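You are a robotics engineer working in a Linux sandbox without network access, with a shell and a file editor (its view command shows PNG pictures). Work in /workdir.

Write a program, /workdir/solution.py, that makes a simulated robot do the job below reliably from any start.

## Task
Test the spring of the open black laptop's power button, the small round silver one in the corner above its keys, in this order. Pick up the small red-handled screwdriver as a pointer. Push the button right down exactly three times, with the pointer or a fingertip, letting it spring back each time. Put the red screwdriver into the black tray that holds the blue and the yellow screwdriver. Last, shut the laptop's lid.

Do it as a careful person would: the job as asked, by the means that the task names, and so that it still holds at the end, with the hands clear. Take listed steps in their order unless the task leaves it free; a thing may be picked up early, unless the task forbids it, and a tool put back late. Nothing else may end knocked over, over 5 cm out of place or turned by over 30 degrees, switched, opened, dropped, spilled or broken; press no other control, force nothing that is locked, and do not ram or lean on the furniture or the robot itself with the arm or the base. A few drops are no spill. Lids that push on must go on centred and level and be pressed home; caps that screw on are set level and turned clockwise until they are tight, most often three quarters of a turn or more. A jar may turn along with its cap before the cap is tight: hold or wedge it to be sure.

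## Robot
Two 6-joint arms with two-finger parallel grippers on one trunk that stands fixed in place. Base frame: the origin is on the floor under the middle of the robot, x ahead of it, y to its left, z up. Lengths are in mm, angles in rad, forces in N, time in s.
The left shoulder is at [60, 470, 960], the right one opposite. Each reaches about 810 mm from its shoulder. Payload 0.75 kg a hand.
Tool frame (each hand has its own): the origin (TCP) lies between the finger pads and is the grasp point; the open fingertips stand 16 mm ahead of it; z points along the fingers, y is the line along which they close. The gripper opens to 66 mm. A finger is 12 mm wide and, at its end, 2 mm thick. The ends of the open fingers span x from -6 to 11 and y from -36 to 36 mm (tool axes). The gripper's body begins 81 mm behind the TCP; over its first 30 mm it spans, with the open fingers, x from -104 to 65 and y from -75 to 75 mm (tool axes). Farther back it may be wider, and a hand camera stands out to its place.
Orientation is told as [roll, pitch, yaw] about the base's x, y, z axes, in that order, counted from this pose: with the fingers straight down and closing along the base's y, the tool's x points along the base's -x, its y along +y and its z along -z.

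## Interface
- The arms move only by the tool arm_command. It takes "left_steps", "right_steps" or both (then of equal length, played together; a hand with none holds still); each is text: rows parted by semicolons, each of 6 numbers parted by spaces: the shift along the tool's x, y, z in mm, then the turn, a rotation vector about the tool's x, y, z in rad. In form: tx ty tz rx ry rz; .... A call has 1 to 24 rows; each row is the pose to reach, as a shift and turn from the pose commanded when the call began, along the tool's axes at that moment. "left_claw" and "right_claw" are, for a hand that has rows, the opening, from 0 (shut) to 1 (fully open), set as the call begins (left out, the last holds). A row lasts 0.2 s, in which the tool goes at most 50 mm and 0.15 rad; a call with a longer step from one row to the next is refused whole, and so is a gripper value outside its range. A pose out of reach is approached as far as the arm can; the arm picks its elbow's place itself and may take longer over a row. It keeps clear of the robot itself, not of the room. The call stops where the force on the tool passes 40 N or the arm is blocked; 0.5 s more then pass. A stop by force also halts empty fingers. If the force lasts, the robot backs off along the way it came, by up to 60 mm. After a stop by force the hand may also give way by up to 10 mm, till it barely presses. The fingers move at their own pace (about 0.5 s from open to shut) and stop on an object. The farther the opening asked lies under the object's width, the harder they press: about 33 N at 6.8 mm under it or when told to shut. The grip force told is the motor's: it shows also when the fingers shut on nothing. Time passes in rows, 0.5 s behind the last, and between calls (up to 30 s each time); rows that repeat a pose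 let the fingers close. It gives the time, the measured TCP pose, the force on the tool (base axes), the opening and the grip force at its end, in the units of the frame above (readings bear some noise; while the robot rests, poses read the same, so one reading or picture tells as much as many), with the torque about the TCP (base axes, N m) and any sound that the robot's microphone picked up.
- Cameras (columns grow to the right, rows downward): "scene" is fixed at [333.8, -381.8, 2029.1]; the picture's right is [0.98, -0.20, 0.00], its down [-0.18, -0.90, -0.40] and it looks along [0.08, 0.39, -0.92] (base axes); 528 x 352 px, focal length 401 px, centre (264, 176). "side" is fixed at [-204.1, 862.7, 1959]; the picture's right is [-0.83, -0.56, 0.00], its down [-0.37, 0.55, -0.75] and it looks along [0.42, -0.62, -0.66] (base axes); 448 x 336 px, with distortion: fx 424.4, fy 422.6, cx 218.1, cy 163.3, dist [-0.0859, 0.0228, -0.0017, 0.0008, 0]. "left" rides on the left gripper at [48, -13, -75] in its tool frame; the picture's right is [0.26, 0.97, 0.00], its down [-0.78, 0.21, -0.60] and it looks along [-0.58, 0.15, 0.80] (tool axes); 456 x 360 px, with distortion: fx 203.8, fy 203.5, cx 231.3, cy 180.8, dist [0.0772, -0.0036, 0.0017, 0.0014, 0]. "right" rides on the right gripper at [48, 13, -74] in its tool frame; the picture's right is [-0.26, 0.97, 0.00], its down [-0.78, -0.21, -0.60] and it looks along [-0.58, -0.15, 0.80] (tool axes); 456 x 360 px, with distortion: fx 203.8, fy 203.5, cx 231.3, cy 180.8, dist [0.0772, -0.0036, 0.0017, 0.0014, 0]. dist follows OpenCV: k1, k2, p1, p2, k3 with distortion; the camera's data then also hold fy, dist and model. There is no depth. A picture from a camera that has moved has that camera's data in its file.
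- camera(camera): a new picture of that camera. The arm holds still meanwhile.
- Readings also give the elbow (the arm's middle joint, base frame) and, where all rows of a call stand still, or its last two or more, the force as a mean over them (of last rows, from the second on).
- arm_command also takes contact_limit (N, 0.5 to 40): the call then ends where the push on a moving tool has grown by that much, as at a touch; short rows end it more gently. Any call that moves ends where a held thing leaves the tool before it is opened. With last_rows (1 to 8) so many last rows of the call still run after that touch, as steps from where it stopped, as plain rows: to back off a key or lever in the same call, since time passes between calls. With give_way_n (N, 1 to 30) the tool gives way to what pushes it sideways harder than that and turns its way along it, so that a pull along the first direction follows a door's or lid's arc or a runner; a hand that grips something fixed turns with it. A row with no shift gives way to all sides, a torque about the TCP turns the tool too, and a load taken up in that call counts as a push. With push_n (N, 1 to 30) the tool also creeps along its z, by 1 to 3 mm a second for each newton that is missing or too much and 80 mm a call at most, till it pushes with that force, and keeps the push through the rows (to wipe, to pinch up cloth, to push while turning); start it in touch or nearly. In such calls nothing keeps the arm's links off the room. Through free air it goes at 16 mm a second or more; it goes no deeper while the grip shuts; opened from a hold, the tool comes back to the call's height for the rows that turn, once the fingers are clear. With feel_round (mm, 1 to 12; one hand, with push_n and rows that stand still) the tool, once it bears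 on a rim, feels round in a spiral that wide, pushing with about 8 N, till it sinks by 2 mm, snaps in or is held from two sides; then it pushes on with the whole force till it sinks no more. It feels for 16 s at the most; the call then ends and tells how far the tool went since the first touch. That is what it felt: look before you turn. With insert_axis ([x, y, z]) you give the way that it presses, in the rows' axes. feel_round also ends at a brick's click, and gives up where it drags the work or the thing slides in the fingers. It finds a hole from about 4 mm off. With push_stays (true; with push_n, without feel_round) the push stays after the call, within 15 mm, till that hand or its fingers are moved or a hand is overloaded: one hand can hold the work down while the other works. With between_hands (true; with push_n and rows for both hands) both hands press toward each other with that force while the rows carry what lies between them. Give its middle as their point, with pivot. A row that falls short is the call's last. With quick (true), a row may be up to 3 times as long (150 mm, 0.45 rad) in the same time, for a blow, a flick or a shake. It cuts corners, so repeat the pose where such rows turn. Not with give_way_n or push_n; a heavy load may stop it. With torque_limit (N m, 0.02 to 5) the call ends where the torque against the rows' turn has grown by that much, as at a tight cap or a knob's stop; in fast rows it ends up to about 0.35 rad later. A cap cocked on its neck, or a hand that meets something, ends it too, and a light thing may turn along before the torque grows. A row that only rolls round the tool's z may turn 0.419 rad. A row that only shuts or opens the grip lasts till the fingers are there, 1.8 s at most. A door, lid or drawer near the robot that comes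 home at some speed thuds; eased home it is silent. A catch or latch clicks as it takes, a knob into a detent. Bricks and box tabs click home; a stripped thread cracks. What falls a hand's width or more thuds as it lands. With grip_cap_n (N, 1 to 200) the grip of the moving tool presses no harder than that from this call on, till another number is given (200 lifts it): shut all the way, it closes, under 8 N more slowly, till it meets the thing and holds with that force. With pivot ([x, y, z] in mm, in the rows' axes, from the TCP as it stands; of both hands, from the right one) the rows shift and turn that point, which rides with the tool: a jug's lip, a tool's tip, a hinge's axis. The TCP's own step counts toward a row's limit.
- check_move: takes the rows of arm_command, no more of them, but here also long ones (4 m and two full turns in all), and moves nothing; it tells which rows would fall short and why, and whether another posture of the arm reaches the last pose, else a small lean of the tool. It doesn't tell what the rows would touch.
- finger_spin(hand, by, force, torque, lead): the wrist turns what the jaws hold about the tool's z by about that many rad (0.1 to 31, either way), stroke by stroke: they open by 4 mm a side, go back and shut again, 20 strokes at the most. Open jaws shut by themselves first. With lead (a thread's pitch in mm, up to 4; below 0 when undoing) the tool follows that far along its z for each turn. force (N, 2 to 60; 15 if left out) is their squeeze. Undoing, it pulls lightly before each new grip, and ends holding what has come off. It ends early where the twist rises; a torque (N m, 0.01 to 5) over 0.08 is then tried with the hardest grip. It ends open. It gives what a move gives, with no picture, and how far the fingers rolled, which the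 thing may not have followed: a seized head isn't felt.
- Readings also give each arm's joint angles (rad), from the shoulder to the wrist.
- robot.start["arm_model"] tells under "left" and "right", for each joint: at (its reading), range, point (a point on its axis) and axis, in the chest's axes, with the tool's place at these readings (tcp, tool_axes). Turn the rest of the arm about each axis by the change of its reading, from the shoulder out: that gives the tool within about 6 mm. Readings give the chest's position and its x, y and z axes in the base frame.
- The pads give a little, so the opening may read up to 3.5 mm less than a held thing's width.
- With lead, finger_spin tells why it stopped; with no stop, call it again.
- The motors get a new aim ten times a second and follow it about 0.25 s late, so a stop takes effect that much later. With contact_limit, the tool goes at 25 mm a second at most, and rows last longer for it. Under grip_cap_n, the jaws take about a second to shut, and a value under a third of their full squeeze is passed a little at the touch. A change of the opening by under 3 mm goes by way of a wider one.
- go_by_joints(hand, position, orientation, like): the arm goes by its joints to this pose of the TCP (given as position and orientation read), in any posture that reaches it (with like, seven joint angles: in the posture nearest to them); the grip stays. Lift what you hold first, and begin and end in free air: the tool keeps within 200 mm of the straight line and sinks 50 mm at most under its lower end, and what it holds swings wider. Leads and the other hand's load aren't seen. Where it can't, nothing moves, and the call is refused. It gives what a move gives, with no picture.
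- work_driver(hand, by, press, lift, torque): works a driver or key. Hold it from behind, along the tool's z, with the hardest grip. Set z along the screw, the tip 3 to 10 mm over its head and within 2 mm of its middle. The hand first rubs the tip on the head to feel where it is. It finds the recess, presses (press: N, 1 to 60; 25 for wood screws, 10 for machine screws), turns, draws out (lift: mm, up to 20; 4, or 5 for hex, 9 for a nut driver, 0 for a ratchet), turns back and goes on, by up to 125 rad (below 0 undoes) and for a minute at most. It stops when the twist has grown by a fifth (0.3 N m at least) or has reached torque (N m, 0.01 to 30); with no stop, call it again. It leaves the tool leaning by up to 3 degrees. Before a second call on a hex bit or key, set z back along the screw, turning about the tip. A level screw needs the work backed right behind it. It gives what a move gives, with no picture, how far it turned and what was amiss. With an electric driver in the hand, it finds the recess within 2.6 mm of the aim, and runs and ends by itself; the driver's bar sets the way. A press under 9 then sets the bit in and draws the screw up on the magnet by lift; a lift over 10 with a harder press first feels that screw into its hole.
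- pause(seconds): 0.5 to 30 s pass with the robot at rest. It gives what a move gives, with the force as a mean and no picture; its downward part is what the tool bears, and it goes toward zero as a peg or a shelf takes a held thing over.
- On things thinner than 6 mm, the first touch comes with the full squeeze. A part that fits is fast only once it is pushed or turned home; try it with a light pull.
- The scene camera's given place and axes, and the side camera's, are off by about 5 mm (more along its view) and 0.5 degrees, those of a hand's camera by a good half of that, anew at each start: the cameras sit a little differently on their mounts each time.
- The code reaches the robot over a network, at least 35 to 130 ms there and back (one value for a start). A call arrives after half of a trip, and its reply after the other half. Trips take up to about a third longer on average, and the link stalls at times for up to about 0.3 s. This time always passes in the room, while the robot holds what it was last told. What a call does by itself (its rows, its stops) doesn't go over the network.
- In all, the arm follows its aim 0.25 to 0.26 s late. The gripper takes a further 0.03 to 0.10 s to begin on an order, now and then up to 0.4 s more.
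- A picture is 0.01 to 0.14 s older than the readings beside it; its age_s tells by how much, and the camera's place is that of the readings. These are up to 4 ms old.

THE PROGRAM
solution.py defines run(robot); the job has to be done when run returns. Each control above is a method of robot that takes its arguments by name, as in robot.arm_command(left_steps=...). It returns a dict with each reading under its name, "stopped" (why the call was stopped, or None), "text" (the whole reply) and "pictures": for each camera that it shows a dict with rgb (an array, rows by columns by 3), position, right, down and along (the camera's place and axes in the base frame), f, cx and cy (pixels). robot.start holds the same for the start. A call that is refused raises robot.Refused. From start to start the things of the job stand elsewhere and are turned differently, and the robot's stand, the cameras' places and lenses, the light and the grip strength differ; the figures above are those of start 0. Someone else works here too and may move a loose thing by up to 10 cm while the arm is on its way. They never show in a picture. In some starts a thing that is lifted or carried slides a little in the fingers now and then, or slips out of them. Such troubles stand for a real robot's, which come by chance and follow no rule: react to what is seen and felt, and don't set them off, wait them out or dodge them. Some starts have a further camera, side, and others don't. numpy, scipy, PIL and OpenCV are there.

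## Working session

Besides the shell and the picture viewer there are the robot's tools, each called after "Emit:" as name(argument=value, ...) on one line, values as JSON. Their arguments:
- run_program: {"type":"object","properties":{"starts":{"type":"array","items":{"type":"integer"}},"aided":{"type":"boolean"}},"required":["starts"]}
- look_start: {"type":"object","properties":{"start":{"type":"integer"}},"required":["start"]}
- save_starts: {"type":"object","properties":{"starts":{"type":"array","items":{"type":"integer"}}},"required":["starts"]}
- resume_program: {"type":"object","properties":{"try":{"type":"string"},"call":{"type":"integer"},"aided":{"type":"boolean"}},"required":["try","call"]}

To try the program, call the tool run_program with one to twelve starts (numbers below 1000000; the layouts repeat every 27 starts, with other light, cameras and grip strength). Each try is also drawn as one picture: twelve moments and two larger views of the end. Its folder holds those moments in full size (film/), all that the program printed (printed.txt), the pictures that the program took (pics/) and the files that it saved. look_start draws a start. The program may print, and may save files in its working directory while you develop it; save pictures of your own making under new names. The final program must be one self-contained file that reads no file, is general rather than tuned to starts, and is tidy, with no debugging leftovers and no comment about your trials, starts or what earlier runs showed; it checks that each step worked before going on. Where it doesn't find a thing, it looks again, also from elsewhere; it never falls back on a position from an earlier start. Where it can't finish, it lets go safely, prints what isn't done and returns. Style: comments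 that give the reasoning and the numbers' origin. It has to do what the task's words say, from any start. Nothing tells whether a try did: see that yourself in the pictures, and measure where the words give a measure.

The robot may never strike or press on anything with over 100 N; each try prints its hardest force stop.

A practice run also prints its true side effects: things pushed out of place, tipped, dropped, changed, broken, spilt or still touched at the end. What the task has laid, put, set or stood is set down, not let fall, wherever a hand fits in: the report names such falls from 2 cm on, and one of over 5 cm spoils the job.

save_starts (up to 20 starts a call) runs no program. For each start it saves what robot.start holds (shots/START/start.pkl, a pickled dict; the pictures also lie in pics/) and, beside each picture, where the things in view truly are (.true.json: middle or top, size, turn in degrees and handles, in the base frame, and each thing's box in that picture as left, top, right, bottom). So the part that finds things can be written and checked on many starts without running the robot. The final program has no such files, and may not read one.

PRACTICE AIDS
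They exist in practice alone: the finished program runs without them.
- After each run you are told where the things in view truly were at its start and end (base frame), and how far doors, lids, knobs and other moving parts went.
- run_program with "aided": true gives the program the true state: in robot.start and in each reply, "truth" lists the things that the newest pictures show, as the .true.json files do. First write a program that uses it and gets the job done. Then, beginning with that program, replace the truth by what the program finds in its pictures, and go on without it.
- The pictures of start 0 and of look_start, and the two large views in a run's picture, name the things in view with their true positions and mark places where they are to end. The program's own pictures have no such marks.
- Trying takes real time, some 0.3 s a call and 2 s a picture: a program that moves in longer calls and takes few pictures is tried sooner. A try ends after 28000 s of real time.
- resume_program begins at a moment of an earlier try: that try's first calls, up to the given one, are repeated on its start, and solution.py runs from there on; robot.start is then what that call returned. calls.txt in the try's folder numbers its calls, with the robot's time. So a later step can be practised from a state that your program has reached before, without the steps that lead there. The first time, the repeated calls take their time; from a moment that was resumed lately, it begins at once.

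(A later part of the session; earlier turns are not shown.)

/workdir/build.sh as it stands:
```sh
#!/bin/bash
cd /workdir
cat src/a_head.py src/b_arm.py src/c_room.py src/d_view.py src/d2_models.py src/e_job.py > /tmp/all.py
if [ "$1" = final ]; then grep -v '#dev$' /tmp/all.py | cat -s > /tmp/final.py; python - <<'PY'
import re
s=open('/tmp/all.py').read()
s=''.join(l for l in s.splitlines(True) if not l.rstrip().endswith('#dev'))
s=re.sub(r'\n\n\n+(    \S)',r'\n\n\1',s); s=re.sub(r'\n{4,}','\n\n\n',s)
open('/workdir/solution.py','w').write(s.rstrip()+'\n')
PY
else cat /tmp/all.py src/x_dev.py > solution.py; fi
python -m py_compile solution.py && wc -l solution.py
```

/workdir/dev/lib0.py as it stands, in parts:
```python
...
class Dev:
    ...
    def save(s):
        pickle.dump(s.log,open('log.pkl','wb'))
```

Emit:
run_program(starts=[300,301,302,303,304,305,306,307,308,309,310,311], aided=false)

```text
start 300: the program ran to its end; ended at 330 s after 123 calls; force stops 0; side effects: none; picture: runs/035_start300/film.png
truly, at the start (base frame, mm): precision screwdriver middle [669.0, -384.0, 887.0], turned 23.0 degrees; screwdriver tray top [469.0, -250.0, 884.0], turned 110.0 degrees; laptop lid middle [483.0, 50.0, 1017.0], turned to 85.3 degrees (shut 0.0, open 120.0); scrubbing brush middle [447.0, 550.0, 922.0], turned 0.0 degrees; plastic offcut middle [394.0, -322.0, 922.0], turned 55.0 degrees; vice jaw middle [360.0, 740.0, 950.0], slid to 0.0 (shut 0.0, open 80.0); vice screw bar middle [285.0, 740.0, 926.0], turned to 0.0 degrees (shut 0.0, open -200.0); precision screwdriver middle [473.0, -263.0, 891.0], turned 106.0 degrees; screwdriver tray middle [469.0, -250.0, 900.0], turned 106.0 degrees; precision screwdriver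 middle [458.0, -214.0, 891.0], turned 106.0 degrees; edge connector strip middle [448.0, 241.0, 881.0], turned -114.0 degrees; antenna lead middle [392.0, -137.0, 870.0]
truly, at the end (base frame, mm): precision screwdriver middle [466.0, -243.0, 891.0], turned 106.0 degrees; screwdriver tray top [469.0, -250.0, 884.0], turned 110.0 degrees; laptop lid middle [382.0, 42.0, 912.0], turned to -0.0 degrees (shut 0.0, open 120.0); scrubbing brush middle [447.0, 550.0, 922.0], turned 0.0 degrees; plastic offcut middle [394.0, -321.0, 922.0], turned 55.0 degrees; vice jaw middle [360.0, 740.0, 950.0], slid to 0.0 (shut 0.0, open 80.0); vice screw bar middle [285.0, 740.0, 926.0], turned to 0.0 degrees (shut 0.0, open -200.0); precision screwdriver middle [473.0, -263.0, 891.0], turned 106.0 degrees; screwdriver tray middle [469.0, -250.0, 900.0], turned 106.0 degrees; edge connector strip middle [448.0, 241.0, 881.0], turned -114.0 degrees; precision screwdriver middle [458.0, -214.0, 891.0], turned 106.0 degrees; memory board middle [539.0, 291.0, 881.0], turned 2.0 degrees; antenna lead middle [392.0, -136.0, 870.0]; antenna lead middle [412.0, -142.0, 868.0]; board fragment middle [650.0, -550.0, 884.0], turned -90.0 degrees; coax socket middle [603.0, 249.0, 885.0], turned -76.0 degrees
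truly, parts that move: laptop lid turns from 0 (shut) to 120 (open) degrees: 85.3 at the start, -0 to 85.3 on the way, -0 at the end; vice jaw slides from 0 (shut) to 80 (open) mm: 0 at the start, 0 to 0 on the way, 0 at the end; vice screw bar turns from 0 (shut) to -200 (open) degrees: 0 at the start, 0 to 0 on the way, 0 at the end; laptop power button slides from 0 (shut) to 1 (open) mm: -0 at the start, -0 to 1.1 on the way, -0 at the end
All done.

start 301: the program ran to its end; ended at 316 s after 117 calls; force stops 0; side effects: none; picture: runs/035_start301/film.png
truly, at the start (base frame, mm): precision screwdriver middle [705.0, -350.0, 887.0], turned 44.0 degrees; screwdriver tray top [532.0, -191.0, 884.0], turned -90.0 degrees; laptop lid middle [533.0, 100.0, 1017.0], turned to 85.3 degrees (shut 0.0, open 120.0); scrubbing brush middle [497.0, 600.0, 922.0], turned 0.0 degrees; vice screw bar middle [335.0, 790.0, 926.0], turned to 0.0 degrees (shut 0.0, open -200.0); vice jaw middle [410.0, 790.0, 950.0], slid to 0.0 (shut 0.0, open 80.0); memory board middle [589.0, 341.0, 881.0], turned 2.0 degrees; precision screwdriver middle [530.0, -229.0, 891.0], turned -93.0 degrees
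truly, at the end (base frame, mm): precision screwdriver middle [531.0, -207.0, 891.0], turned 86.0 degrees; screwdriver tray top [532.0, -192.0, 884.0], turned -90.0 degrees; laptop lid middle [432.0, 92.0, 912.0], turned to -0.0 degrees (shut 0.0, open 120.0); scrubbing brush middle [497.0, 600.0, 922.0], turned 0.0 degrees; vice screw bar middle [335.0, 790.0, 926.0], turned to 0.0 degrees (shut 0.0, open -200.0); vice jaw middle [410.0, 790.0, 950.0], slid to 0.0 (shut 0.0, open 80.0); memory board middle [589.0, 341.0, 881.0], turned 2.0 degrees; precision screwdriver middle [530.0, -229.0, 891.0], turned -93.0 degrees; screwdriver tray middle [532.0, -192.0, 900.0], turned -93.0 degrees; coax socket middle [638.0, 320.0, 885.0], turned -76.0 degrees; coax socket middle [660.0, 338.0, 885.0], turned -38.0 degrees; precision screwdriver middle [533.0, -177.0, 891.0], turned -93.0 degrees
truly, parts that move: laptop lid turns from 0 (shut) to 120 (open) degrees: 85.3 at the start, -0 to 85.3 on the way, -0 at the end; vice screw bar turns from 0 (shut) to -200 (open) degrees: 0 at the start, 0 to 0 on the way, 0 at the end; vice jaw slides from 0 (shut) to 80 (open) mm: 0 at the start, 0 to 0 on the way, 0 at the end; laptop power button slides from 0 (shut) to 1 (open) mm: -0 at the start, -0 to 1.1 on the way, -0 at the end
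All done.

start 302: the program ran to its end; ended at 289 s after 95 calls; force stops 0; side effects: none; picture: runs/035_start302/film.png
truly, at the start (base frame, mm): precision screwdriver middle [511.0, -337.0, 887.0], turned 87.0 degrees; screwdriver tray top [482.0, -241.0, 884.0], turned -90.0 degrees; laptop lid middle [483.0, 50.0, 1017.0], turned to 85.3 degrees (shut 0.0, open 120.0); scrubbing brush middle [447.0, 550.0, 922.0], turned 0.0 degrees; vice jaw middle [360.0, 740.0, 950.0], slid to 0.0 (shut 0.0, open 80.0); vice screw bar middle [285.0, 740.0, 926.0], turned to 0.0 degrees (shut 0.0, open -200.0); precision screwdriver middle [480.0, -279.0, 891.0], turned -93.0 degrees; screwdriver tray middle [482.0, -241.0, 900.0], turned -93.0 degrees; memory board middle [539.0, 291.0, 881.0], turned 2.0 degrees; precision screwdriver middle [483.0, -227.0, 891.0], turned -93.0 degrees; coax socket middle [610.0, 288.0, 885.0], turned -38.0 degrees
truly, at the end (base frame, mm): precision screwdriver middle [479.0, -253.0, 891.0], turned -94.0 degrees; screwdriver tray top [482.0, -241.0, 884.0], turned -90.0 degrees; laptop lid middle [381.0, 42.0, 912.0], turned to -0.0 degrees (shut 0.0, open 120.0); scrubbing brush middle [447.0, 550.0, 922.0], turned 0.0 degrees; vice jaw middle [360.0, 740.0, 950.0], slid to 0.0 (shut 0.0, open 80.0); vice screw bar middle [285.0, 740.0, 926.0], turned to 0.0 degrees (shut 0.0, open -200.0); precision screwdriver middle [480.0, -279.0, 891.0], turned -93.0 degrees; screwdriver tray middle [482.0, -241.0, 900.0], turned -93.0 degrees; memory board middle [539.0, 291.0, 881.0], turned 2.0 degrees; precision screwdriver middle [483.0, -227.0, 891.0], turned -93.0 degrees; coax socket middle [610.0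, 288.0, 885.0], turned -38.0 degrees; antenna lead middle [412.0, -143.0, 868.0]; board fragment middle [650.0, -550.0, 884.0], turned -90.0 degrees; plastic offcut middle [577.0, -199.0, 922.0], turned -145.0 degrees; coax socket middle [639.0, 310.0, 885.0], turned -140.0 degrees; plastic offcut middle [653.0, 305.0, 891.0], turned -76.0 degrees
truly, parts that move: laptop lid turns from 0 (shut) to 120 (open) degrees: 85.3 at the start, -0 to 85.3 on the way, -0 at the end; vice jaw slides from 0 (shut) to 80 (open) mm: 0 at the start, 0 to 0 on the way, 0 at the end; vice screw bar turns from 0 (shut) to -200 (open) degrees: 0 at the start, 0 to 0 on the way, 0 at the end; laptop power button slides from 0 (shut) to 1 (open) mm: -0 at the start, -0 to 1.1 on the way, -0 at the end
All done.

start 303: the program ran to its end; ended at 285 s after 94 calls; force stops 0; side effects: none; picture: runs/035_start303/film.png
truly, at the start (base frame, mm): precision screwdriver middle [508.0, -284.0, 887.0], turned -48.0 degrees; screwdriver tray top [482.0, -141.0, 884.0], turned -90.0 degrees; laptop lid middle [483.0, 150.0, 1017.0], turned to 85.3 degrees (shut 0.0, open 120.0); scrubbing brush middle [447.0, 650.0, 922.0], turned 0.0 degrees; memory board middle [539.0, 391.0, 881.0], turned 2.0 degrees; coax socket middle [588.0, 370.0, 885.0], turned -76.0 degrees; coax socket middle [610.0, 388.0, 885.0], turned -38.0 degrees; coax socket middle [603.0, 349.0, 885.0], turned -76.0 degrees; laptop middle [384.0, 143.0, 894.0], turned -86.0 degrees; coax socket middle [618.0, 369.0, 885.0], turned -22.0 degrees; vice jaw middle [360.0, 840.0, 950.0], slid to 0.0 (shut 0.0, open 80.0); coax socket middle [639.0, 410.0, 885.0], turned -140.0 degrees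; vice screw bar middle [285.0, 840.0, 926.0], turned to 0.0 degrees (shut 0.0, open -200.0); plastic offcut middle [653.0, 405.0, 891.0], turned -76.0 degrees; precision screwdriver middle [480.0, -179.0, 891.0], turned -93.0 degrees; board fragment middle [650.0, -450.0, 884.0], turned -90.0 degrees
truly, at the end (base frame, mm): precision screwdriver middle [482.0, -156.0, 891.0], turned 87.0 degrees; screwdriver tray top [483.0, -139.0, 884.0], turned -90.0 degrees; laptop lid middle [382.0, 141.0, 912.0], turned to -0.0 degrees (shut 0.0, open 120.0); scrubbing brush middle [447.0, 650.0, 922.0], turned 0.0 degrees; memory board middle [539.0, 391.0, 881.0], turned 2.0 degrees; coax socket middle [588.0, 370.0, 885.0], turned -76.0 degrees; coax socket middle [610.0, 388.0, 885.0], turned -38.0 degrees; coax socket middle [603.0, 349.0, 885.0], turned -76.0 degrees; coax socket middle [618.0, 369.0, 885.0], turned -22.0 degrees; laptop middle [384.0, 141.0, 894.0], turned -87.0 degrees; coax socket middle [639.0, 410.0, 885.0], turned -140.0 degrees; vice jaw middle [360.0, 840.0, 950.0], slid to 0.0 (shut 0.0, open 80.0); plastic offcut middle [653.0, 405.0, 891.0], turned -76.0 degrees; precision screwdriver middle [480.0, -186.0, 891.0], turned -94.0 degrees; vice screw bar middle [285.0, 840.0, 926.0], turned to 0.0 degrees (shut 0.0, open -200.0); board fragment middle [650.0, -450.0, 884.0], turned -90.0 degrees
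truly, parts that move: laptop lid turns from 0 (shut) to 120 (open) degrees: 85.3 at the start, -0 to 85.3 on the way, -0 at the end; vice jaw slides from 0 (shut) to 80 (open) mm: 0 at the start, 0 to 0 on the way, 0 at the end; vice screw bar turns from 0 (shut) to -200 (open) degrees: 0 at the start, 0 to 0 on the way, 0 at the end; laptop power button slides from 0 (shut) to 1 (open) mm: -0 at the start, -0 to 1.1 on the way, -0 at the end
All done.

start 304: the program ran to its end; ended at 363 s after 132 calls; force stops 0; side effects: none; picture: runs/035_start304/film.png
truly, at the start (base frame, mm): precision screwdriver middle [576.0, -397.0, 887.0], turned -35.0 degrees; screwdriver tray top [432.0, -241.0, 884.0], turned -90.0 degrees; laptop lid middle [433.0, 50.0, 1017.0], turned to 85.3 degrees (shut 0.0, open 120.0); scrubbing brush middle [397.0, 550.0, 922.0], turned 0.0 degrees; vice jaw middle [310.0, 740.0, 950.0], slid to 0.0 (shut 0.0, open 80.0); precision screwdriver middle [430.0, -279.0, 891.0], turned -93.0 degrees; vice screw bar middle [235.0, 740.0, 926.0], turned to 0.0 degrees (shut 0.0, open -200.0); edge connector strip middle [398.0, 241.0, 881.0], turned -114.0 degrees; screwdriver tray middle [432.0, -241.0, 900.0], turned -93.0 degrees; precision screwdriver middle [433.0, -227.0, 891.0], turned -93.0 degrees; board fragment middle [600.0, -550.0, 884.0], turned -90.0 degrees; plastic offcut middle [527.0, -199.0, 922.0], turned -145.0 degrees; coax socket middle [553.0, 249.0, 885.0], turned -76.0 degrees; board fragment middle [567.0, -243.0, 896.0], turned 131.0 degrees; antenna lead middle [363.0, -142.0, 868.0]; antenna lead middle [342.0, -137.0, 870.0]
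truly, at the end (base frame, mm): precision screwdriver middle [430.0, -256.0, 891.0], turned -93.0 degrees; screwdriver tray top [432.0, -241.0, 884.0], turned -90.0 degrees; laptop lid middle [332.0, 41.0, 912.0], turned to -0.0 degrees (shut 0.0, open 120.0); scrubbing brush middle [397.0, 550.0, 922.0], turned 0.0 degrees; vice jaw middle [310.0, 740.0, 950.0], slid to 0.0 (shut 0.0, open 80.0); precision screwdriver middle [430.0, -279.0, 891.0], turned -94.0 degrees; edge connector strip middle [398.0, 241.0, 881.0], turned -114.0 degrees; vice screw bar middle [235.0, 740.0, 926.0], turned to 0.0 degrees (shut 0.0, open -200.0); screwdriver tray middle [432.0, -241.0, 900.0], turned -93.0 degrees; precision screwdriver middle [433.0, -227.0, 891.0], turned -93.0 degrees; board fragment middle [600.0, -550.0, 884.0], turned -90.0 degrees; plastic offcut middle [527.0, -199.0, 922.0], turned -145.0 degrees; coax socket middle [553.0, 249.0, 885.0], turned -76.0 degrees; board fragment middle [567.0, -243.0, 896.0], turned 131.0 degrees; antenna lead middle [362.0, -143.0, 868.0]; antenna lead middle [342.0, -137.0, 870.0]
truly, parts that move: laptop lid turns from 0 (shut) to 120 (open) degrees: 85.3 at the start, -0 to 85.3 on the way, -0 at the end; vice jaw slides from 0 (shut) to 80 (open) mm: 0 at the start, 0 to 0 on the way, 0 at the end; vice screw bar turns from 0 (shut) to -200 (open) degrees: 0 at the start, 0 to 0 on the way, 0 at the end; laptop power button slides from 0 (shut) to 1 (open) mm: -0 at the start, -0 to 1.1 on the way, -0 at the end
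All done.

start 305: the program ran to its end; ended at 305 s after 105 calls; force stops 0; side effects: none; picture: runs/035_start305/film.png
truly, at the start (base frame, mm): precision screwdriver middle [544.0, -474.0, 887.0], turned -66.0 degrees; screwdriver tray top [497.0, -279.0, 884.0], turned -85.0 degrees; laptop lid middle [533.0, 50.0, 1017.0], turned to 85.3 degrees (shut 0.0, open 120.0); scrubbing brush middle [497.0, 550.0, 922.0], turned 0.0 degrees; vice screw bar middle [335.0, 740.0, 926.0], turned to 0.0 degrees (shut 0.0, open -200.0); vice jaw middle [410.0, 740.0, 950.0], slid to 0.0 (shut 0.0, open 80.0); screwdriver tray middle [497.0, -279.0, 900.0], turned -88.0 degrees; precision screwdriver middle [498.0, -317.0, 891.0], turned -88.0 degrees; precision screwdriver middle [497.0, -265.0, 891.0], turned -88.0 degrees; memory board middle [589.0, 291.0, 881.0], turned 2.0 degrees; plastic offcut middle [588.0, -229.0, 922.0], turned -140.0 degrees; spray bottle trigger middle [645.0, 748.0, 1105.0], turned to -0.0 degrees (shut 0.0, open 20.0)
truly, at the end (base frame, mm): precision screwdriver middle [495.0, -289.0, 891.0], turned -89.0 degrees; screwdriver tray top [497.0, -279.0, 884.0], turned -85.0 degrees; laptop lid middle [431.0, 43.0, 912.0], turned to -0.0 degrees (shut 0.0, open 120.0); scrubbing brush middle [497.0, 550.0, 922.0], turned 0.0 degrees; vice screw bar middle [335.0, 740.0, 926.0], turned to 0.0 degrees (shut 0.0, open -200.0); vice jaw middle [410.0, 740.0, 950.0], slid to 0.0 (shut 0.0, open 80.0); precision screwdriver middle [498.0, -325.0, 891.0], turned -88.0 degrees; screwdriver tray middle [497.0, -279.0, 900.0], turned -88.0 degrees; precision screwdriver middle [496.0, -263.0, 891.0], turned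 -88.0 degrees; memory board middle [589.0, 291.0, 881.0], turned 2.0 degrees; plastic offcut middle [587.0, -229.0, 922.0], turned -140.0 degrees; antenna lead middle [442.0, -136.0, 870.0]; antenna lead middle [462.0, -142.0, 868.0]; spray bottle trigger middle [645.0, 748.0, 1105.0], turned to -0.0 degrees (shut 0.0, open 20.0); coax socket middle [638.0, 270.0, 885.0], turned -76.0 degrees
truly, parts that move: laptop lid turns from 0 (shut) to 120 (open) degrees: 85.3 at the start, -0 to 85.3 on the way, -0 at the end; vice screw bar turns from 0 (shut) to -200 (open) degrees: 0 at the start, 0 to 0 on the way, 0 at the end; vice jaw slides from 0 (shut) to 80 (open) mm: 0 at the start, 0 to 0 on the way, 0 at the end; spray bottle trigger turns from 0 (shut) to 20 (open) degrees: -0 at the start, -0 to -0 on the way, -0 at the end; disk eraser switch turns from -22 (shut) to 22 (open) degrees: -22 at the start, -22 to -22 on the way, -22 at the end; laptop power button slides from 0 (shut) to 1 (open) mm: -0 at the start, -0 to 1.1 on the way, -0 at the end
All done.

start 306: the program ran to its end; ended at 282 s after 94 calls; force stops 0; side effects: none; picture: runs/035_start306/film.png
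truly, at the start (base frame, mm): precision screwdriver middle [460.0, -433.0, 887.0], turned -123.0 degrees; screwdriver tray top [482.0, -241.0, 884.0], turned -90.0 degrees; laptop lid middle [483.0, 50.0, 1017.0], turned to 85.3 degrees (shut 0.0, open 120.0); scrubbing brush middle [447.0, 550.0, 922.0], turned 0.0 degrees; vice jaw middle [360.0, 740.0, 950.0], slid to 0.0 (shut 0.0, open 80.0); vice screw bar middle [285.0, 740.0, 926.0], turned to 0.0 degrees (shut 0.0, open -200.0); precision screwdriver middle [480.0, -279.0, 891.0], turned -93.0 degrees; screwdriver tray middle [482.0, -241.0, 900.0], turned -93.0 degrees; memory board middle [539.0, 291.0, 881.0], turned 2.0 degrees; precision screwdriver middle [483.0, -227.0, 891.0], turned -93.0 degrees
truly, at the end (base frame, mm): precision screwdriver middle [480.0, -256.0, 891.0], turned -94.0 degrees; screwdriver tray top [482.0, -239.0, 884.0], turned -90.0 degrees; laptop lid middle [382.0, 41.0, 912.0], turned to -0.0 degrees (shut 0.0, open 120.0); scrubbing brush middle [447.0, 550.0, 922.0], turned 0.0 degrees; vice jaw middle [360.0, 740.0, 950.0], slid to 0.0 (shut 0.0, open 80.0); vice screw bar middle [285.0, 740.0, 926.0], turned to 0.0 degrees (shut 0.0, open -200.0); precision screwdriver middle [480.0, -279.0, 891.0], turned -98.0 degrees; screwdriver tray middle [482.0, -239.0, 900.0], turned -94.0 degrees; memory board middle [539.0, 291.0, 881.0], turned 2.0 degrees; precision screwdriver middle [484.0, -217.0, 891.0], turned -94.0 degrees; antenna lead middle [412.0, -143.0, 868.0]; board fragment middle [650.0, -550.0, 884.0], turned -90.0 degrees; plastic offcut middle [577.0, -197.0, 922.0], turned -145.0 degrees; board fragment middle [617.0, -243.0, 896.0], turned 131.0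 degrees; spray bottle middle [595.0, 785.0, 1015.0], turned 90.0 degrees
truly, parts that move: laptop lid turns from 0 (shut) to 120 (open) degrees: 85.3 at the start, -0 to 85.3 on the way, -0 at the end; vice jaw slides from 0 (shut) to 80 (open) mm: 0 at the start, 0 to 0 on the way, 0 at the end; vice screw bar turns from 0 (shut) to -200 (open) degrees: 0 at the start, 0 to 0 on the way, 0 at the end; disk eraser switch turns from -22 (shut) to 22 (open) degrees: -22 at the start, -22 to -22 on the way, -22 at the end; laptop power button slides from 0 (shut) to 1 (open) mm: -0 at the start, -0 to 1.1 on the way, -0 at the end
All done.

start 307: the program ran to its end; ended at 327 s after 118 calls; force stops 0; side effects: none; picture: runs/035_start307/film.png
truly, at the start (base frame, mm): precision screwdriver middle [459.0, -247.0, 887.0], turned 17.0 degrees; screwdriver tray top [532.0, -91.0, 884.0], turned -90.0 degrees; laptop lid middle [533.0, 200.0, 1017.0], turned to 85.3 degrees (shut 0.0, open 120.0); edge connector strip middle [498.0, 391.0, 881.0], turned -114.0 degrees; scrubbing brush middle [497.0, 700.0, 922.0], turned 0.0 degrees; memory board middle [589.0, 441.0, 881.0], turned 2.0 degrees; laptop middle [434.0, 193.0, 894.0], turned -86.0 degrees; coax socket middle [638.0, 420.0, 885.0], turned -76.0 degrees
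truly, at the end (base frame, mm): precision screwdriver middle [531.0, -101.0, 891.0], turned 86.0 degrees; screwdriver tray top [533.0, -90.0, 884.0], turned -91.0 degrees; laptop lid middle [432.0, 192.0, 912.0], turned to -0.0 degrees (shut 0.0, open 120.0); edge connector strip middle [498.0, 391.0, 881.0], turned -114.0 degrees; scrubbing brush middle [497.0, 700.0, 922.0], turned 0.0 degrees; memory board middle [589.0, 441.0, 881.0], turned 2.0 degrees; laptop middle [434.0, 192.0, 894.0], turned -87.0 degrees; coax socket middle [638.0, 420.0, 885.0], turned -76.0 degrees; coax socket middle [653.0, 399.0, 885.0], turned -76.0 degrees; coax socket middle [660.0, 438.0, 885.0], turned -38.0 degrees; coax socket middle [668.0, 419.0, 885.0], turned -22.0 degrees; coax socket middle [689.0, 460.0, 885.0], turned -140.0 degrees
truly, parts that move: laptop lid turns from 0 (shut) to 120 (open) degrees: 85.3 at the start, -0 to 85.3 on the way, -0 at the end; laptop power button slides from 0 (shut) to 1 (open) mm: -0 at the start, -0 to 1.1 on the way, -0 at the end
All done.

start 308: the program ran to its end; ended at 304 s after 116 calls; force stops 0; side effects: none; picture: runs/035_start308/film.png
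truly, at the start (base frame, mm): precision screwdriver middle [483.0, -377.0, 887.0], turned 97.0 degrees; screwdriver tray top [532.0, -241.0, 884.0], turned -90.0 degrees; laptop lid middle [533.0, 50.0, 1017.0], turned to 85.3 degrees (shut 0.0, open 120.0); scrubbing brush middle [497.0, 550.0, 922.0], turned 0.0 degrees; vice screw bar middle [335.0, 740.0, 926.0], turned to 0.0 degrees (shut 0.0, open -200.0); vice jaw middle [410.0, 740.0, 950.0], slid to 0.0 (shut 0.0, open 80.0); precision screwdriver middle [530.0, -279.0, 891.0], turned -93.0 degrees; screwdriver tray middle [532.0, -241.0, 900.0], turned -93.0 degrees; memory board middle [589.0, 291.0, 881.0], turned 2.0 degrees; precision screwdriver middle [533.0, -227.0, 891.0], turned -93.0 degrees; spray bottle trigger middle [645.0, 748.0, 1105.0], turned to -0.0 degrees (shut 0.0, open 20.0)
truly, at the end (base frame, mm): precision screwdriver middle [532.0, -257.0, 891.0], turned -94.0 degrees; screwdriver tray top [533.0, -237.0, 884.0], turned -91.0 degrees; laptop lid middle [431.0, 42.0, 912.0], turned to -0.0 degrees (shut 0.0, open 120.0); scrubbing brush middle [497.0, 550.0, 922.0], turned 0.0 degrees; vice screw bar middle [335.0, 740.0, 926.0], turned to 0.0 degrees (shut 0.0, open -200.0); vice jaw middle [410.0, 740.0, 950.0], slid to 0.0 (shut 0.0, open 80.0); precision screwdriver middle [530.0, -270.0, 891.0], turned -94.0 degrees; screwdriver tray middle [533.0, -237.0, 900.0], turned -94.0 degrees; memory board middle [589.0, 291.0, 881.0], turned 2.0 degrees; precision screwdriver middle [534.0, -217.0, 891.0], turned -94.0 degrees; antenna lead middle [462.0, -142.0, 868.0]; spray bottle trigger middle [645.0, 748.0, 1105.0], turned to -0.0 degrees (shut 0.0, open 20.0)
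truly, parts that move: laptop lid turns from 0 (shut) to 120 (open) degrees: 85.3 at the start, -0 to 85.3 on the way, -0 at the end; vice screw bar turns from 0 (shut) to -200 (open) degrees: 0 at the start, 0 to 0 on the way, 0 at the end; vice jaw slides from 0 (shut) to 80 (open) mm: 0 at the start, 0 to 0 on the way, 0 at the end; spray bottle trigger turns from 0 (shut) to 20 (open) degrees: -0 at the start, -0 to -0 on the way, -0 at the end; laptop power button slides from 0 (shut) to 1 (open) mm: -0 at the start, -0 to 1.1 on the way, -0 at the end
All done.

start 309: the program ran to its end; ended at 277 s after 96 calls; force stops 0; side effects: none; picture: runs/035_start309/film.png
truly, at the start (base frame, mm): precision screwdriver middle [591.0, -378.0, 887.0], turned 16.0 degrees; screwdriver tray top [419.0, -282.0, 884.0], turned -51.0 degrees; laptop lid middle [433.0, 100.0, 1017.0], turned to 85.3 degrees (shut 0.0, open 120.0); scrubbing brush middle [397.0, 600.0, 922.0], turned 0.0 degrees; edge connector strip middle [398.0, 291.0, 881.0], turned -114.0 degrees; screwdriver tray middle [419.0, -282.0, 900.0], turned -55.0 degrees; precision screwdriver middle [441.0, -313.0, 891.0], turned -55.0 degrees; memory board middle [489.0, 341.0, 881.0], turned 2.0 degrees; precision screwdriver middle [411.0, -271.0, 891.0], turned -55.0 degrees; vice jaw middle [310.0, 790.0, 950.0], slid to 0.0 (shut 0.0, open 80.0); coax socket middle [538.0, 320.0, 885.0], turned -76.0 degrees; coax socket middle [560.0, 338.0, 885.0], turned -38.0 degrees; vice screw bar middle [235.0, 790.0, 926.0], turned to 0.0 degrees (shut 0.0, open -200.0); plastic offcut middle [467.0, -190.0, 922.0], turned -106.0 degrees; board fragment middle [600.0,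 -500.0, 884.0], turned -90.0 degrees; coax socket middle [568.0, 319.0, 885.0], turned -22.0 degrees
truly, at the end (base frame, mm): precision screwdriver middle [424.0, -292.0, 891.0], turned 126.0 degrees; screwdriver tray top [418.0, -281.0, 884.0], turned -52.0 degrees; laptop lid middle [332.0, 91.0, 912.0], turned to -0.0 degrees (shut 0.0, open 120.0); scrubbing brush middle [397.0, 600.0, 922.0], turned 0.0 degrees; edge connector strip middle [398.0, 291.0, 881.0], turned -114.0 degrees; screwdriver tray middle [418.0, -281.0, 900.0], turned -55.0 degrees; precision screwdriver middle [440.0, -312.0, 891.0], turned -55.0 degrees; memory board middle [489.0, 341.0, 881.0], turned 2.0 degrees; precision screwdriver middle [410.0, -270.0, 891.0], turned -55.0 degrees; coax socket middle [538.0, 320.0, 885.0], turned -76.0 degrees; vice jaw middle [310.0, 790.0, 950.0], slid to 0.0 (shut 0.0, open 80.0); coax socket middle [560.0, 338.0, 885.0], turned -38.0 degrees; board fragment middle [600.0, -500.0, 884.0], turned -90.0 degrees; plastic offcut middle [467.0, -190.0, 922.0], turned -107.0 degrees; vice screw bar middle [235.0, 790.0, 926.0], turned to 0.0 degrees (shut 0.0, open -200.0); coax socket middle [568.0, 319.0, 885.0], turned -22.0 degrees
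truly, parts that move: laptop lid turns from 0 (shut) to 120 (open) degrees: 85.3 at the start, -0 to 85.3 on the way, -0 at the end; vice jaw slides from 0 (shut) to 80 (open) mm: 0 at the start, 0 to 0 on the way, 0 at the end; vice screw bar turns from 0 (shut) to -200 (open) degrees: 0 at the start, 0 to 0 on the way, 0 at the end; laptop power button slides from 0 (shut) to 1 (open) mm: -0 at the start, -0 to 1.1 on the way, -0 at the end
All done.

start 310: the program ran to its end; ended at 306 s after 113 calls; force stops 0; side effects: none; picture: runs/035_start310/film.png
truly, at the start (base frame, mm): precision screwdriver middle [558.0, -468.0, 887.0], turned 37.0 degrees; screwdriver tray top [452.0, -270.0, 884.0], turned 117.0 degrees; laptop lid middle [483.0, 50.0, 1017.0], turned to 85.3 degrees (shut 0.0, open 120.0); plastic offcut middle [387.0, -350.0, 922.0], turned 62.0 degrees; scrubbing brush middle [447.0, 550.0, 922.0], turned 0.0 degrees; vice jaw middle [360.0, 740.0, 950.0], slid to 0.0 (shut 0.0, open 80.0); precision screwdriver middle [458.0, -283.0, 891.0], turned 114.0 degrees; vice screw bar middle [285.0, 740.0, 926.0], turned to 0.0 degrees (shut 0.0, open -200.0); screwdriver tray middle [452.0, -270.0, 900.0], turned 113.0 degrees; precision screwdriver middle [437.0, -235.0, 891.0], turned 114.0 degrees; spray bottle trigger middle [595.0, 748.0, 1105.0], turned to -0.0 degrees (shut 0.0, open 20.0); memory board middle [539.0, 291.0, 881.0], turned 2.0 degrees; coax socket middle [588.0, 270.0, 885.0], turned -76.0 degrees; antenna lead middle [392.0, -137.0, 870.0]
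truly, at the end (base frame, mm): precision screwdriver middle [447.0, -262.0, 891.0], turned -66.0 degrees; screwdriver tray top [452.0, -271.0, 884.0], turned 117.0 degrees; laptop lid middle [382.0, 42.0, 912.0], turned to -0.0 degrees (shut 0.0, open 120.0); plastic offcut middle [387.0, -351.0, 922.0], turned 62.0 degrees; scrubbing brush middle [447.0, 550.0, 922.0], turned 0.0 degrees; precision screwdriver middle [458.0, -283.0, 891.0], turned 114.0 degrees; vice jaw middle [360.0, 740.0, 950.0], slid to 0.0 (shut 0.0, open 80.0); vice screw bar middle [285.0, 740.0, 926.0], turned to 0.0 degrees (shut 0.0, open -200.0); screwdriver tray middle [452.0, -271.0, 900.0], turned 114.0 degrees; precision screwdriver middle [437.0, -236.0, 891.0], turned 114.0 degrees; memory board middle [539.0, 291.0, 881.0], turned 2.0 degrees; spray bottle trigger middle [595.0, 748.0, 1105.0], turned to -0.0 degrees (shut 0.0, open 20.0); coax socket middle [588.0, 270.0, 885.0], turned -76.0 degrees; antenna lead middle [392.0, -137.0, 870.0]; antenna lead middle [412.0, -142.0, 868.0]; board fragment middle [650.0, -550.0, 884.0], turned -90.0 degrees
truly, parts that move: laptop lid turns from 0 (shut) to 120 (open) degrees: 85.3 at the start, -0 to 85.3 on the way, -0 at the end; vice jaw slides from 0 (shut) to 80 (open) mm: 0 at the start, 0 to 0 on the way, 0 at the end; vice screw bar turns from 0 (shut) to -200 (open) degrees: 0 at the start, 0 to 0 on the way, 0 at the end; spray bottle trigger turns from 0 (shut) to 20 (open) degrees: -0 at the start, -0 to -0 on the way, -0 at the end; disk eraser switch turns from -22 (shut) to 22 (open) degrees: -22 at the start, -22 to -22 on the way, -22 at the end; laptop power button slides from 0 (shut) to 1 (open) mm: -0 at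 the start, -0 to 1.1 on the way, -0 at the end
All done.

start 311: the program ran to its end; ended at 289 s after 99 calls; force stops 0; side effects: none; picture: runs/035_start311/film.png
truly, at the start (base frame, mm): precision screwdriver middle [511.0, -308.0, 887.0], turned 29.0 degrees; screwdriver tray top [509.0, -101.0, 884.0], turned 103.0 degrees; laptop lid middle [533.0, 200.0, 1017.0], turned to 85.3 degrees (shut 0.0, open 120.0); edge connector strip middle [498.0, 391.0, 881.0], turned -114.0 degrees; scrubbing brush middle [497.0, 700.0, 922.0], turned 0.0 degrees; memory board middle [589.0, 441.0, 881.0], turned 2.0 degrees; laptop middle [434.0, 193.0, 894.0], turned -86.0 degrees; plastic offcut middle [427.0, -164.0, 922.0], turned 48.0 degrees; coax socket middle [638.0, 420.0, 885.0], turned -76.0 degrees
truly, at the end (base frame, mm): precision screwdriver middle [509.0, -92.0, 891.0], turned 99.0 degrees; screwdriver tray top [509.0, -99.0, 884.0], turned 103.0 degrees; laptop lid middle [432.0, 192.0, 912.0], turned to -0.0 degrees (shut 0.0, open 120.0); edge connector strip middle [498.0, 391.0, 881.0], turned -114.0 degrees; scrubbing brush middle [497.0, 700.0, 922.0], turned 0.0 degrees; memory board middle [589.0, 441.0, 881.0], turned 2.0 degrees; laptop middle [434.0, 192.0, 894.0], turned -87.0 degrees; plastic offcut middle [427.0, -161.0, 922.0], turned 48.0 degrees; coax socket middle [638.0, 420.0, 885.0], turned -76.0 degrees; coax socket middle [653.0, 399.0, 885.0], turned -76.0 degrees; coax socket middle [660.0, 438.0, 885.0], turned -38.0 degrees; coax socket middle [668.0, 419.0, 885.0], turned -22.0 degrees; coax socket middle [689.0, 460.0, 885.0], turned -140.0 degrees
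truly, parts that move: laptop lid turns from 0 (shut) to 120 (open) degrees: 85.3 at the start, -0 to 85.3 on the way, -0 at the end; laptop power button slides from 0 (shut) to 1 (open) mm: -0 at the start, -0 to 1.1 on the way, -0 at the end
All done.
```

```bash
cd /workdir && cp solution.py /tmp/final_035.py && ls runs/035_start300 runs/035_start300/film | head -40; cut -c1-200 runs/035_start300/calls.txt | sed -n '1,12p;30,60p'; grep -il "click\|heard\|left the tool" runs/035_start300/* 2>/dev/null
```

```text
runs/035_start300:
calls.txt
film
film.png
pics
printed.txt
solution.py

runs/035_start300/film:
00_0s.png
01_34s.png
02_60s.png
03_81s.png
04_98s.png
05_119s.png
06_149s.png
07_185s.png
08_220s.png
09_273s.png
10_308s.png
11_330s.png
1 0.1 s camera
2 0.5 s camera
3 0.6 s camera
4 19.5 s camera
5 19.6 s camera
6 34.2 s camera
7 34.3 s camera
8 47.6 s arm_command
9 47.7 s camera
10 52.0 s camera
11 52.1 s camera
12 59.8 s arm_command
30 86.4 s arm_command
31 87.6 s arm_command
32 88.8 s arm_command
33 90.8 s arm_command
34 90.9 s camera
35 91.0 s camera
36 98.1 s arm_command
37 99.2 s arm_command
38 99.3 s camera
39 106.5 s arm_command
40 107.7 s arm_command
41 107.8 s camera
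42 110.9 s arm_command
43 111.0 s camera
44 113.1 s arm_command
45 113.2 s camera
46 115.3 s arm_command
47 116.7 s arm_command
48 118.1 s arm_command
49 119.5 s arm_command
50 121.1 s arm_command
51 122.9 s arm_command
52 122.9 s camera
53 123.6 s camera
54 123.7 s camera
55 139.5 s arm_command
56 144.1 s arm_command
57 148.5 s arm_command
58 148.6 s camera
59 156.3 s arm_command
60 156.4 s camera
runs/035_start300/solution.py
```

```bash
cd /workdir && cat > ends.py <<'P'
"""ends.py PATTERN: last hand picture (tray) and last film frame of each try -> v/z.png"""
import sys,glob
from PIL import Image, ImageDraw
rs=sorted(glob.glob('/workdir/runs/'+sys.argv[1]))
W=Image.new('RGB',(4*480,3*((len(rs)+11)//12)*230))
for i,r in enumerate(rs):
    a=Image.open(sorted(glob.glob(r+'/pics/*right.png'))[-1]).convert('RGB').crop((120,0,350,230))
    b=Image.open(sorted(glob.glob(r+'/film/*.png'))[-1]).convert('RGB'); w,h=b.size
    b=b.crop((int(w*.15),0,int(w*.15)+int(h*250/230),h)).resize((250,230))
    x,y=480*(i%4),230*(i//4); W.paste(a,(x,y)); W.paste(b,(x+230,y)); ImageDraw.Draw(W).text((x+3,y+3),r[-3:],fill=(0,255,255))
W.save('/workdir/v/z.png')
P
python ends.py '035*'
cat > seq.py <<'P'
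"""seq.py RUN...: the right hand's pictures in order, small -> v/y.png"""
import sys,glob
from PIL import Image, ImageDraw
rs=[g for a in sys.argv[1:] for g in sorted(glob.glob('/workdir/runs/'+a))]
w,h,n=114,90,17
rows=[]
for r in rs:
    fs=sorted(glob.glob(r+'/pics/*right.png'))
    rows+=[(r,fs[k:k+n]) for k in range(0,len(fs),n)]
W=Image.new('RGB',(w*n,h*len(rows)))
for j,(r,fs) in enumerate(rows):
    for i,f in enumerate(fs):
        W.paste(Image.open(f).convert('RGB').crop((76,0,380,240)).resize((w,h),Image.LANCZOS),(i*w,j*h))
        ImageDraw.Draw(W).text((i*w+2,j*h+h-12),r[-3:]+':'+f.split('/')[-1][:3],fill=(0,255,255))
W.save('/workdir/v/y.png'); print(W.size)
P
python seq.py 035_start300 035_start301 035_start304 035_start307 035_start308 035_start310
```

```text
(1938, 1080)
```

View /workdir/v/z.png

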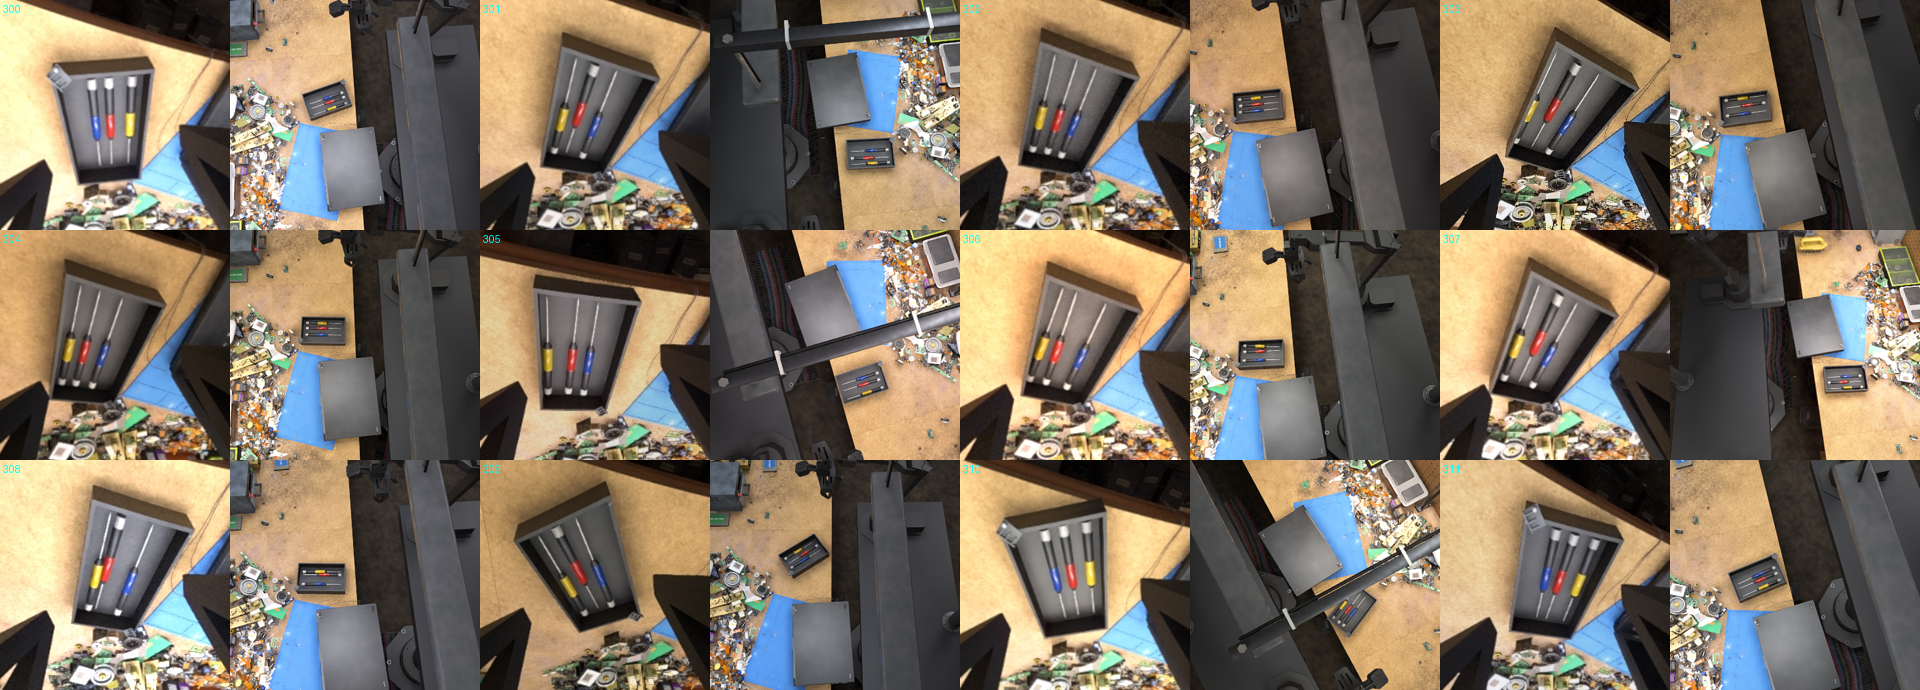

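View /workdir/v/y.png

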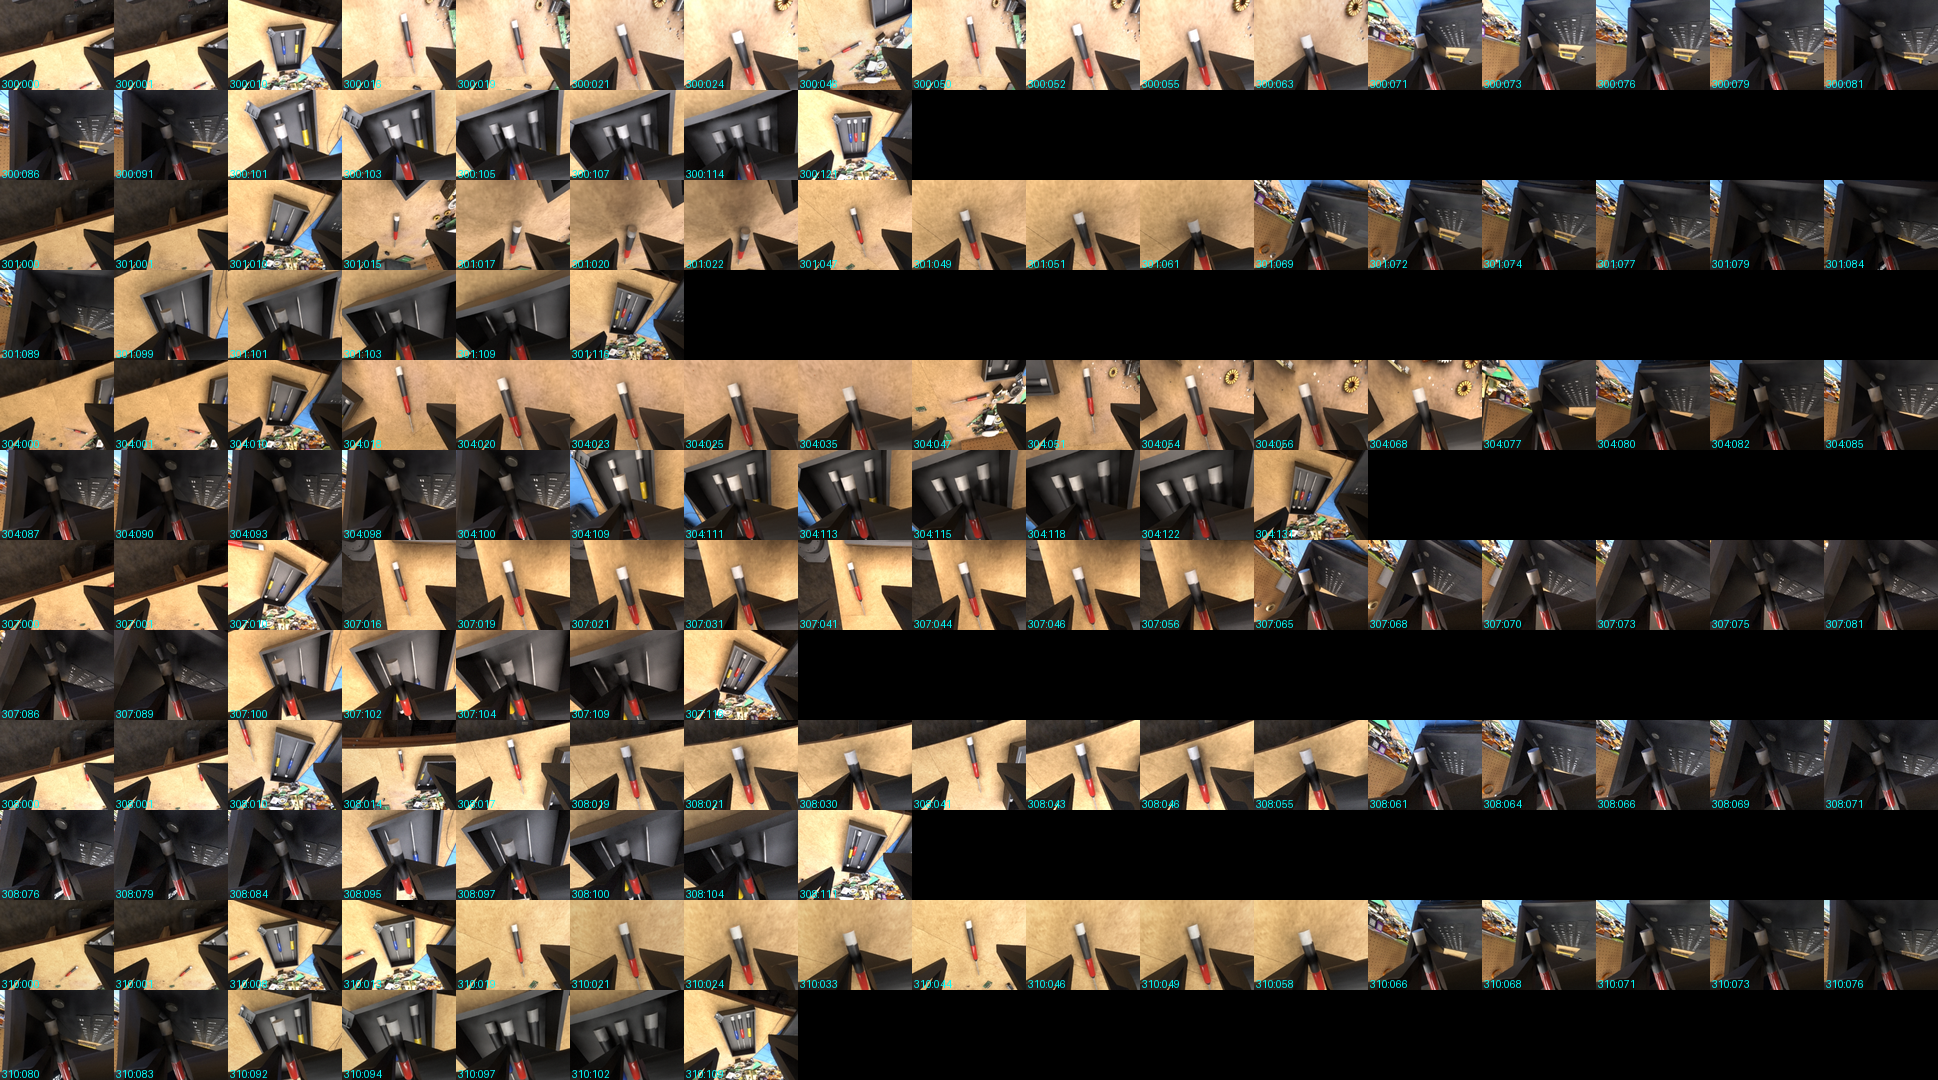

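```bash
cd /workdir && ./build.sh
```

```text
1684 solution.py
```

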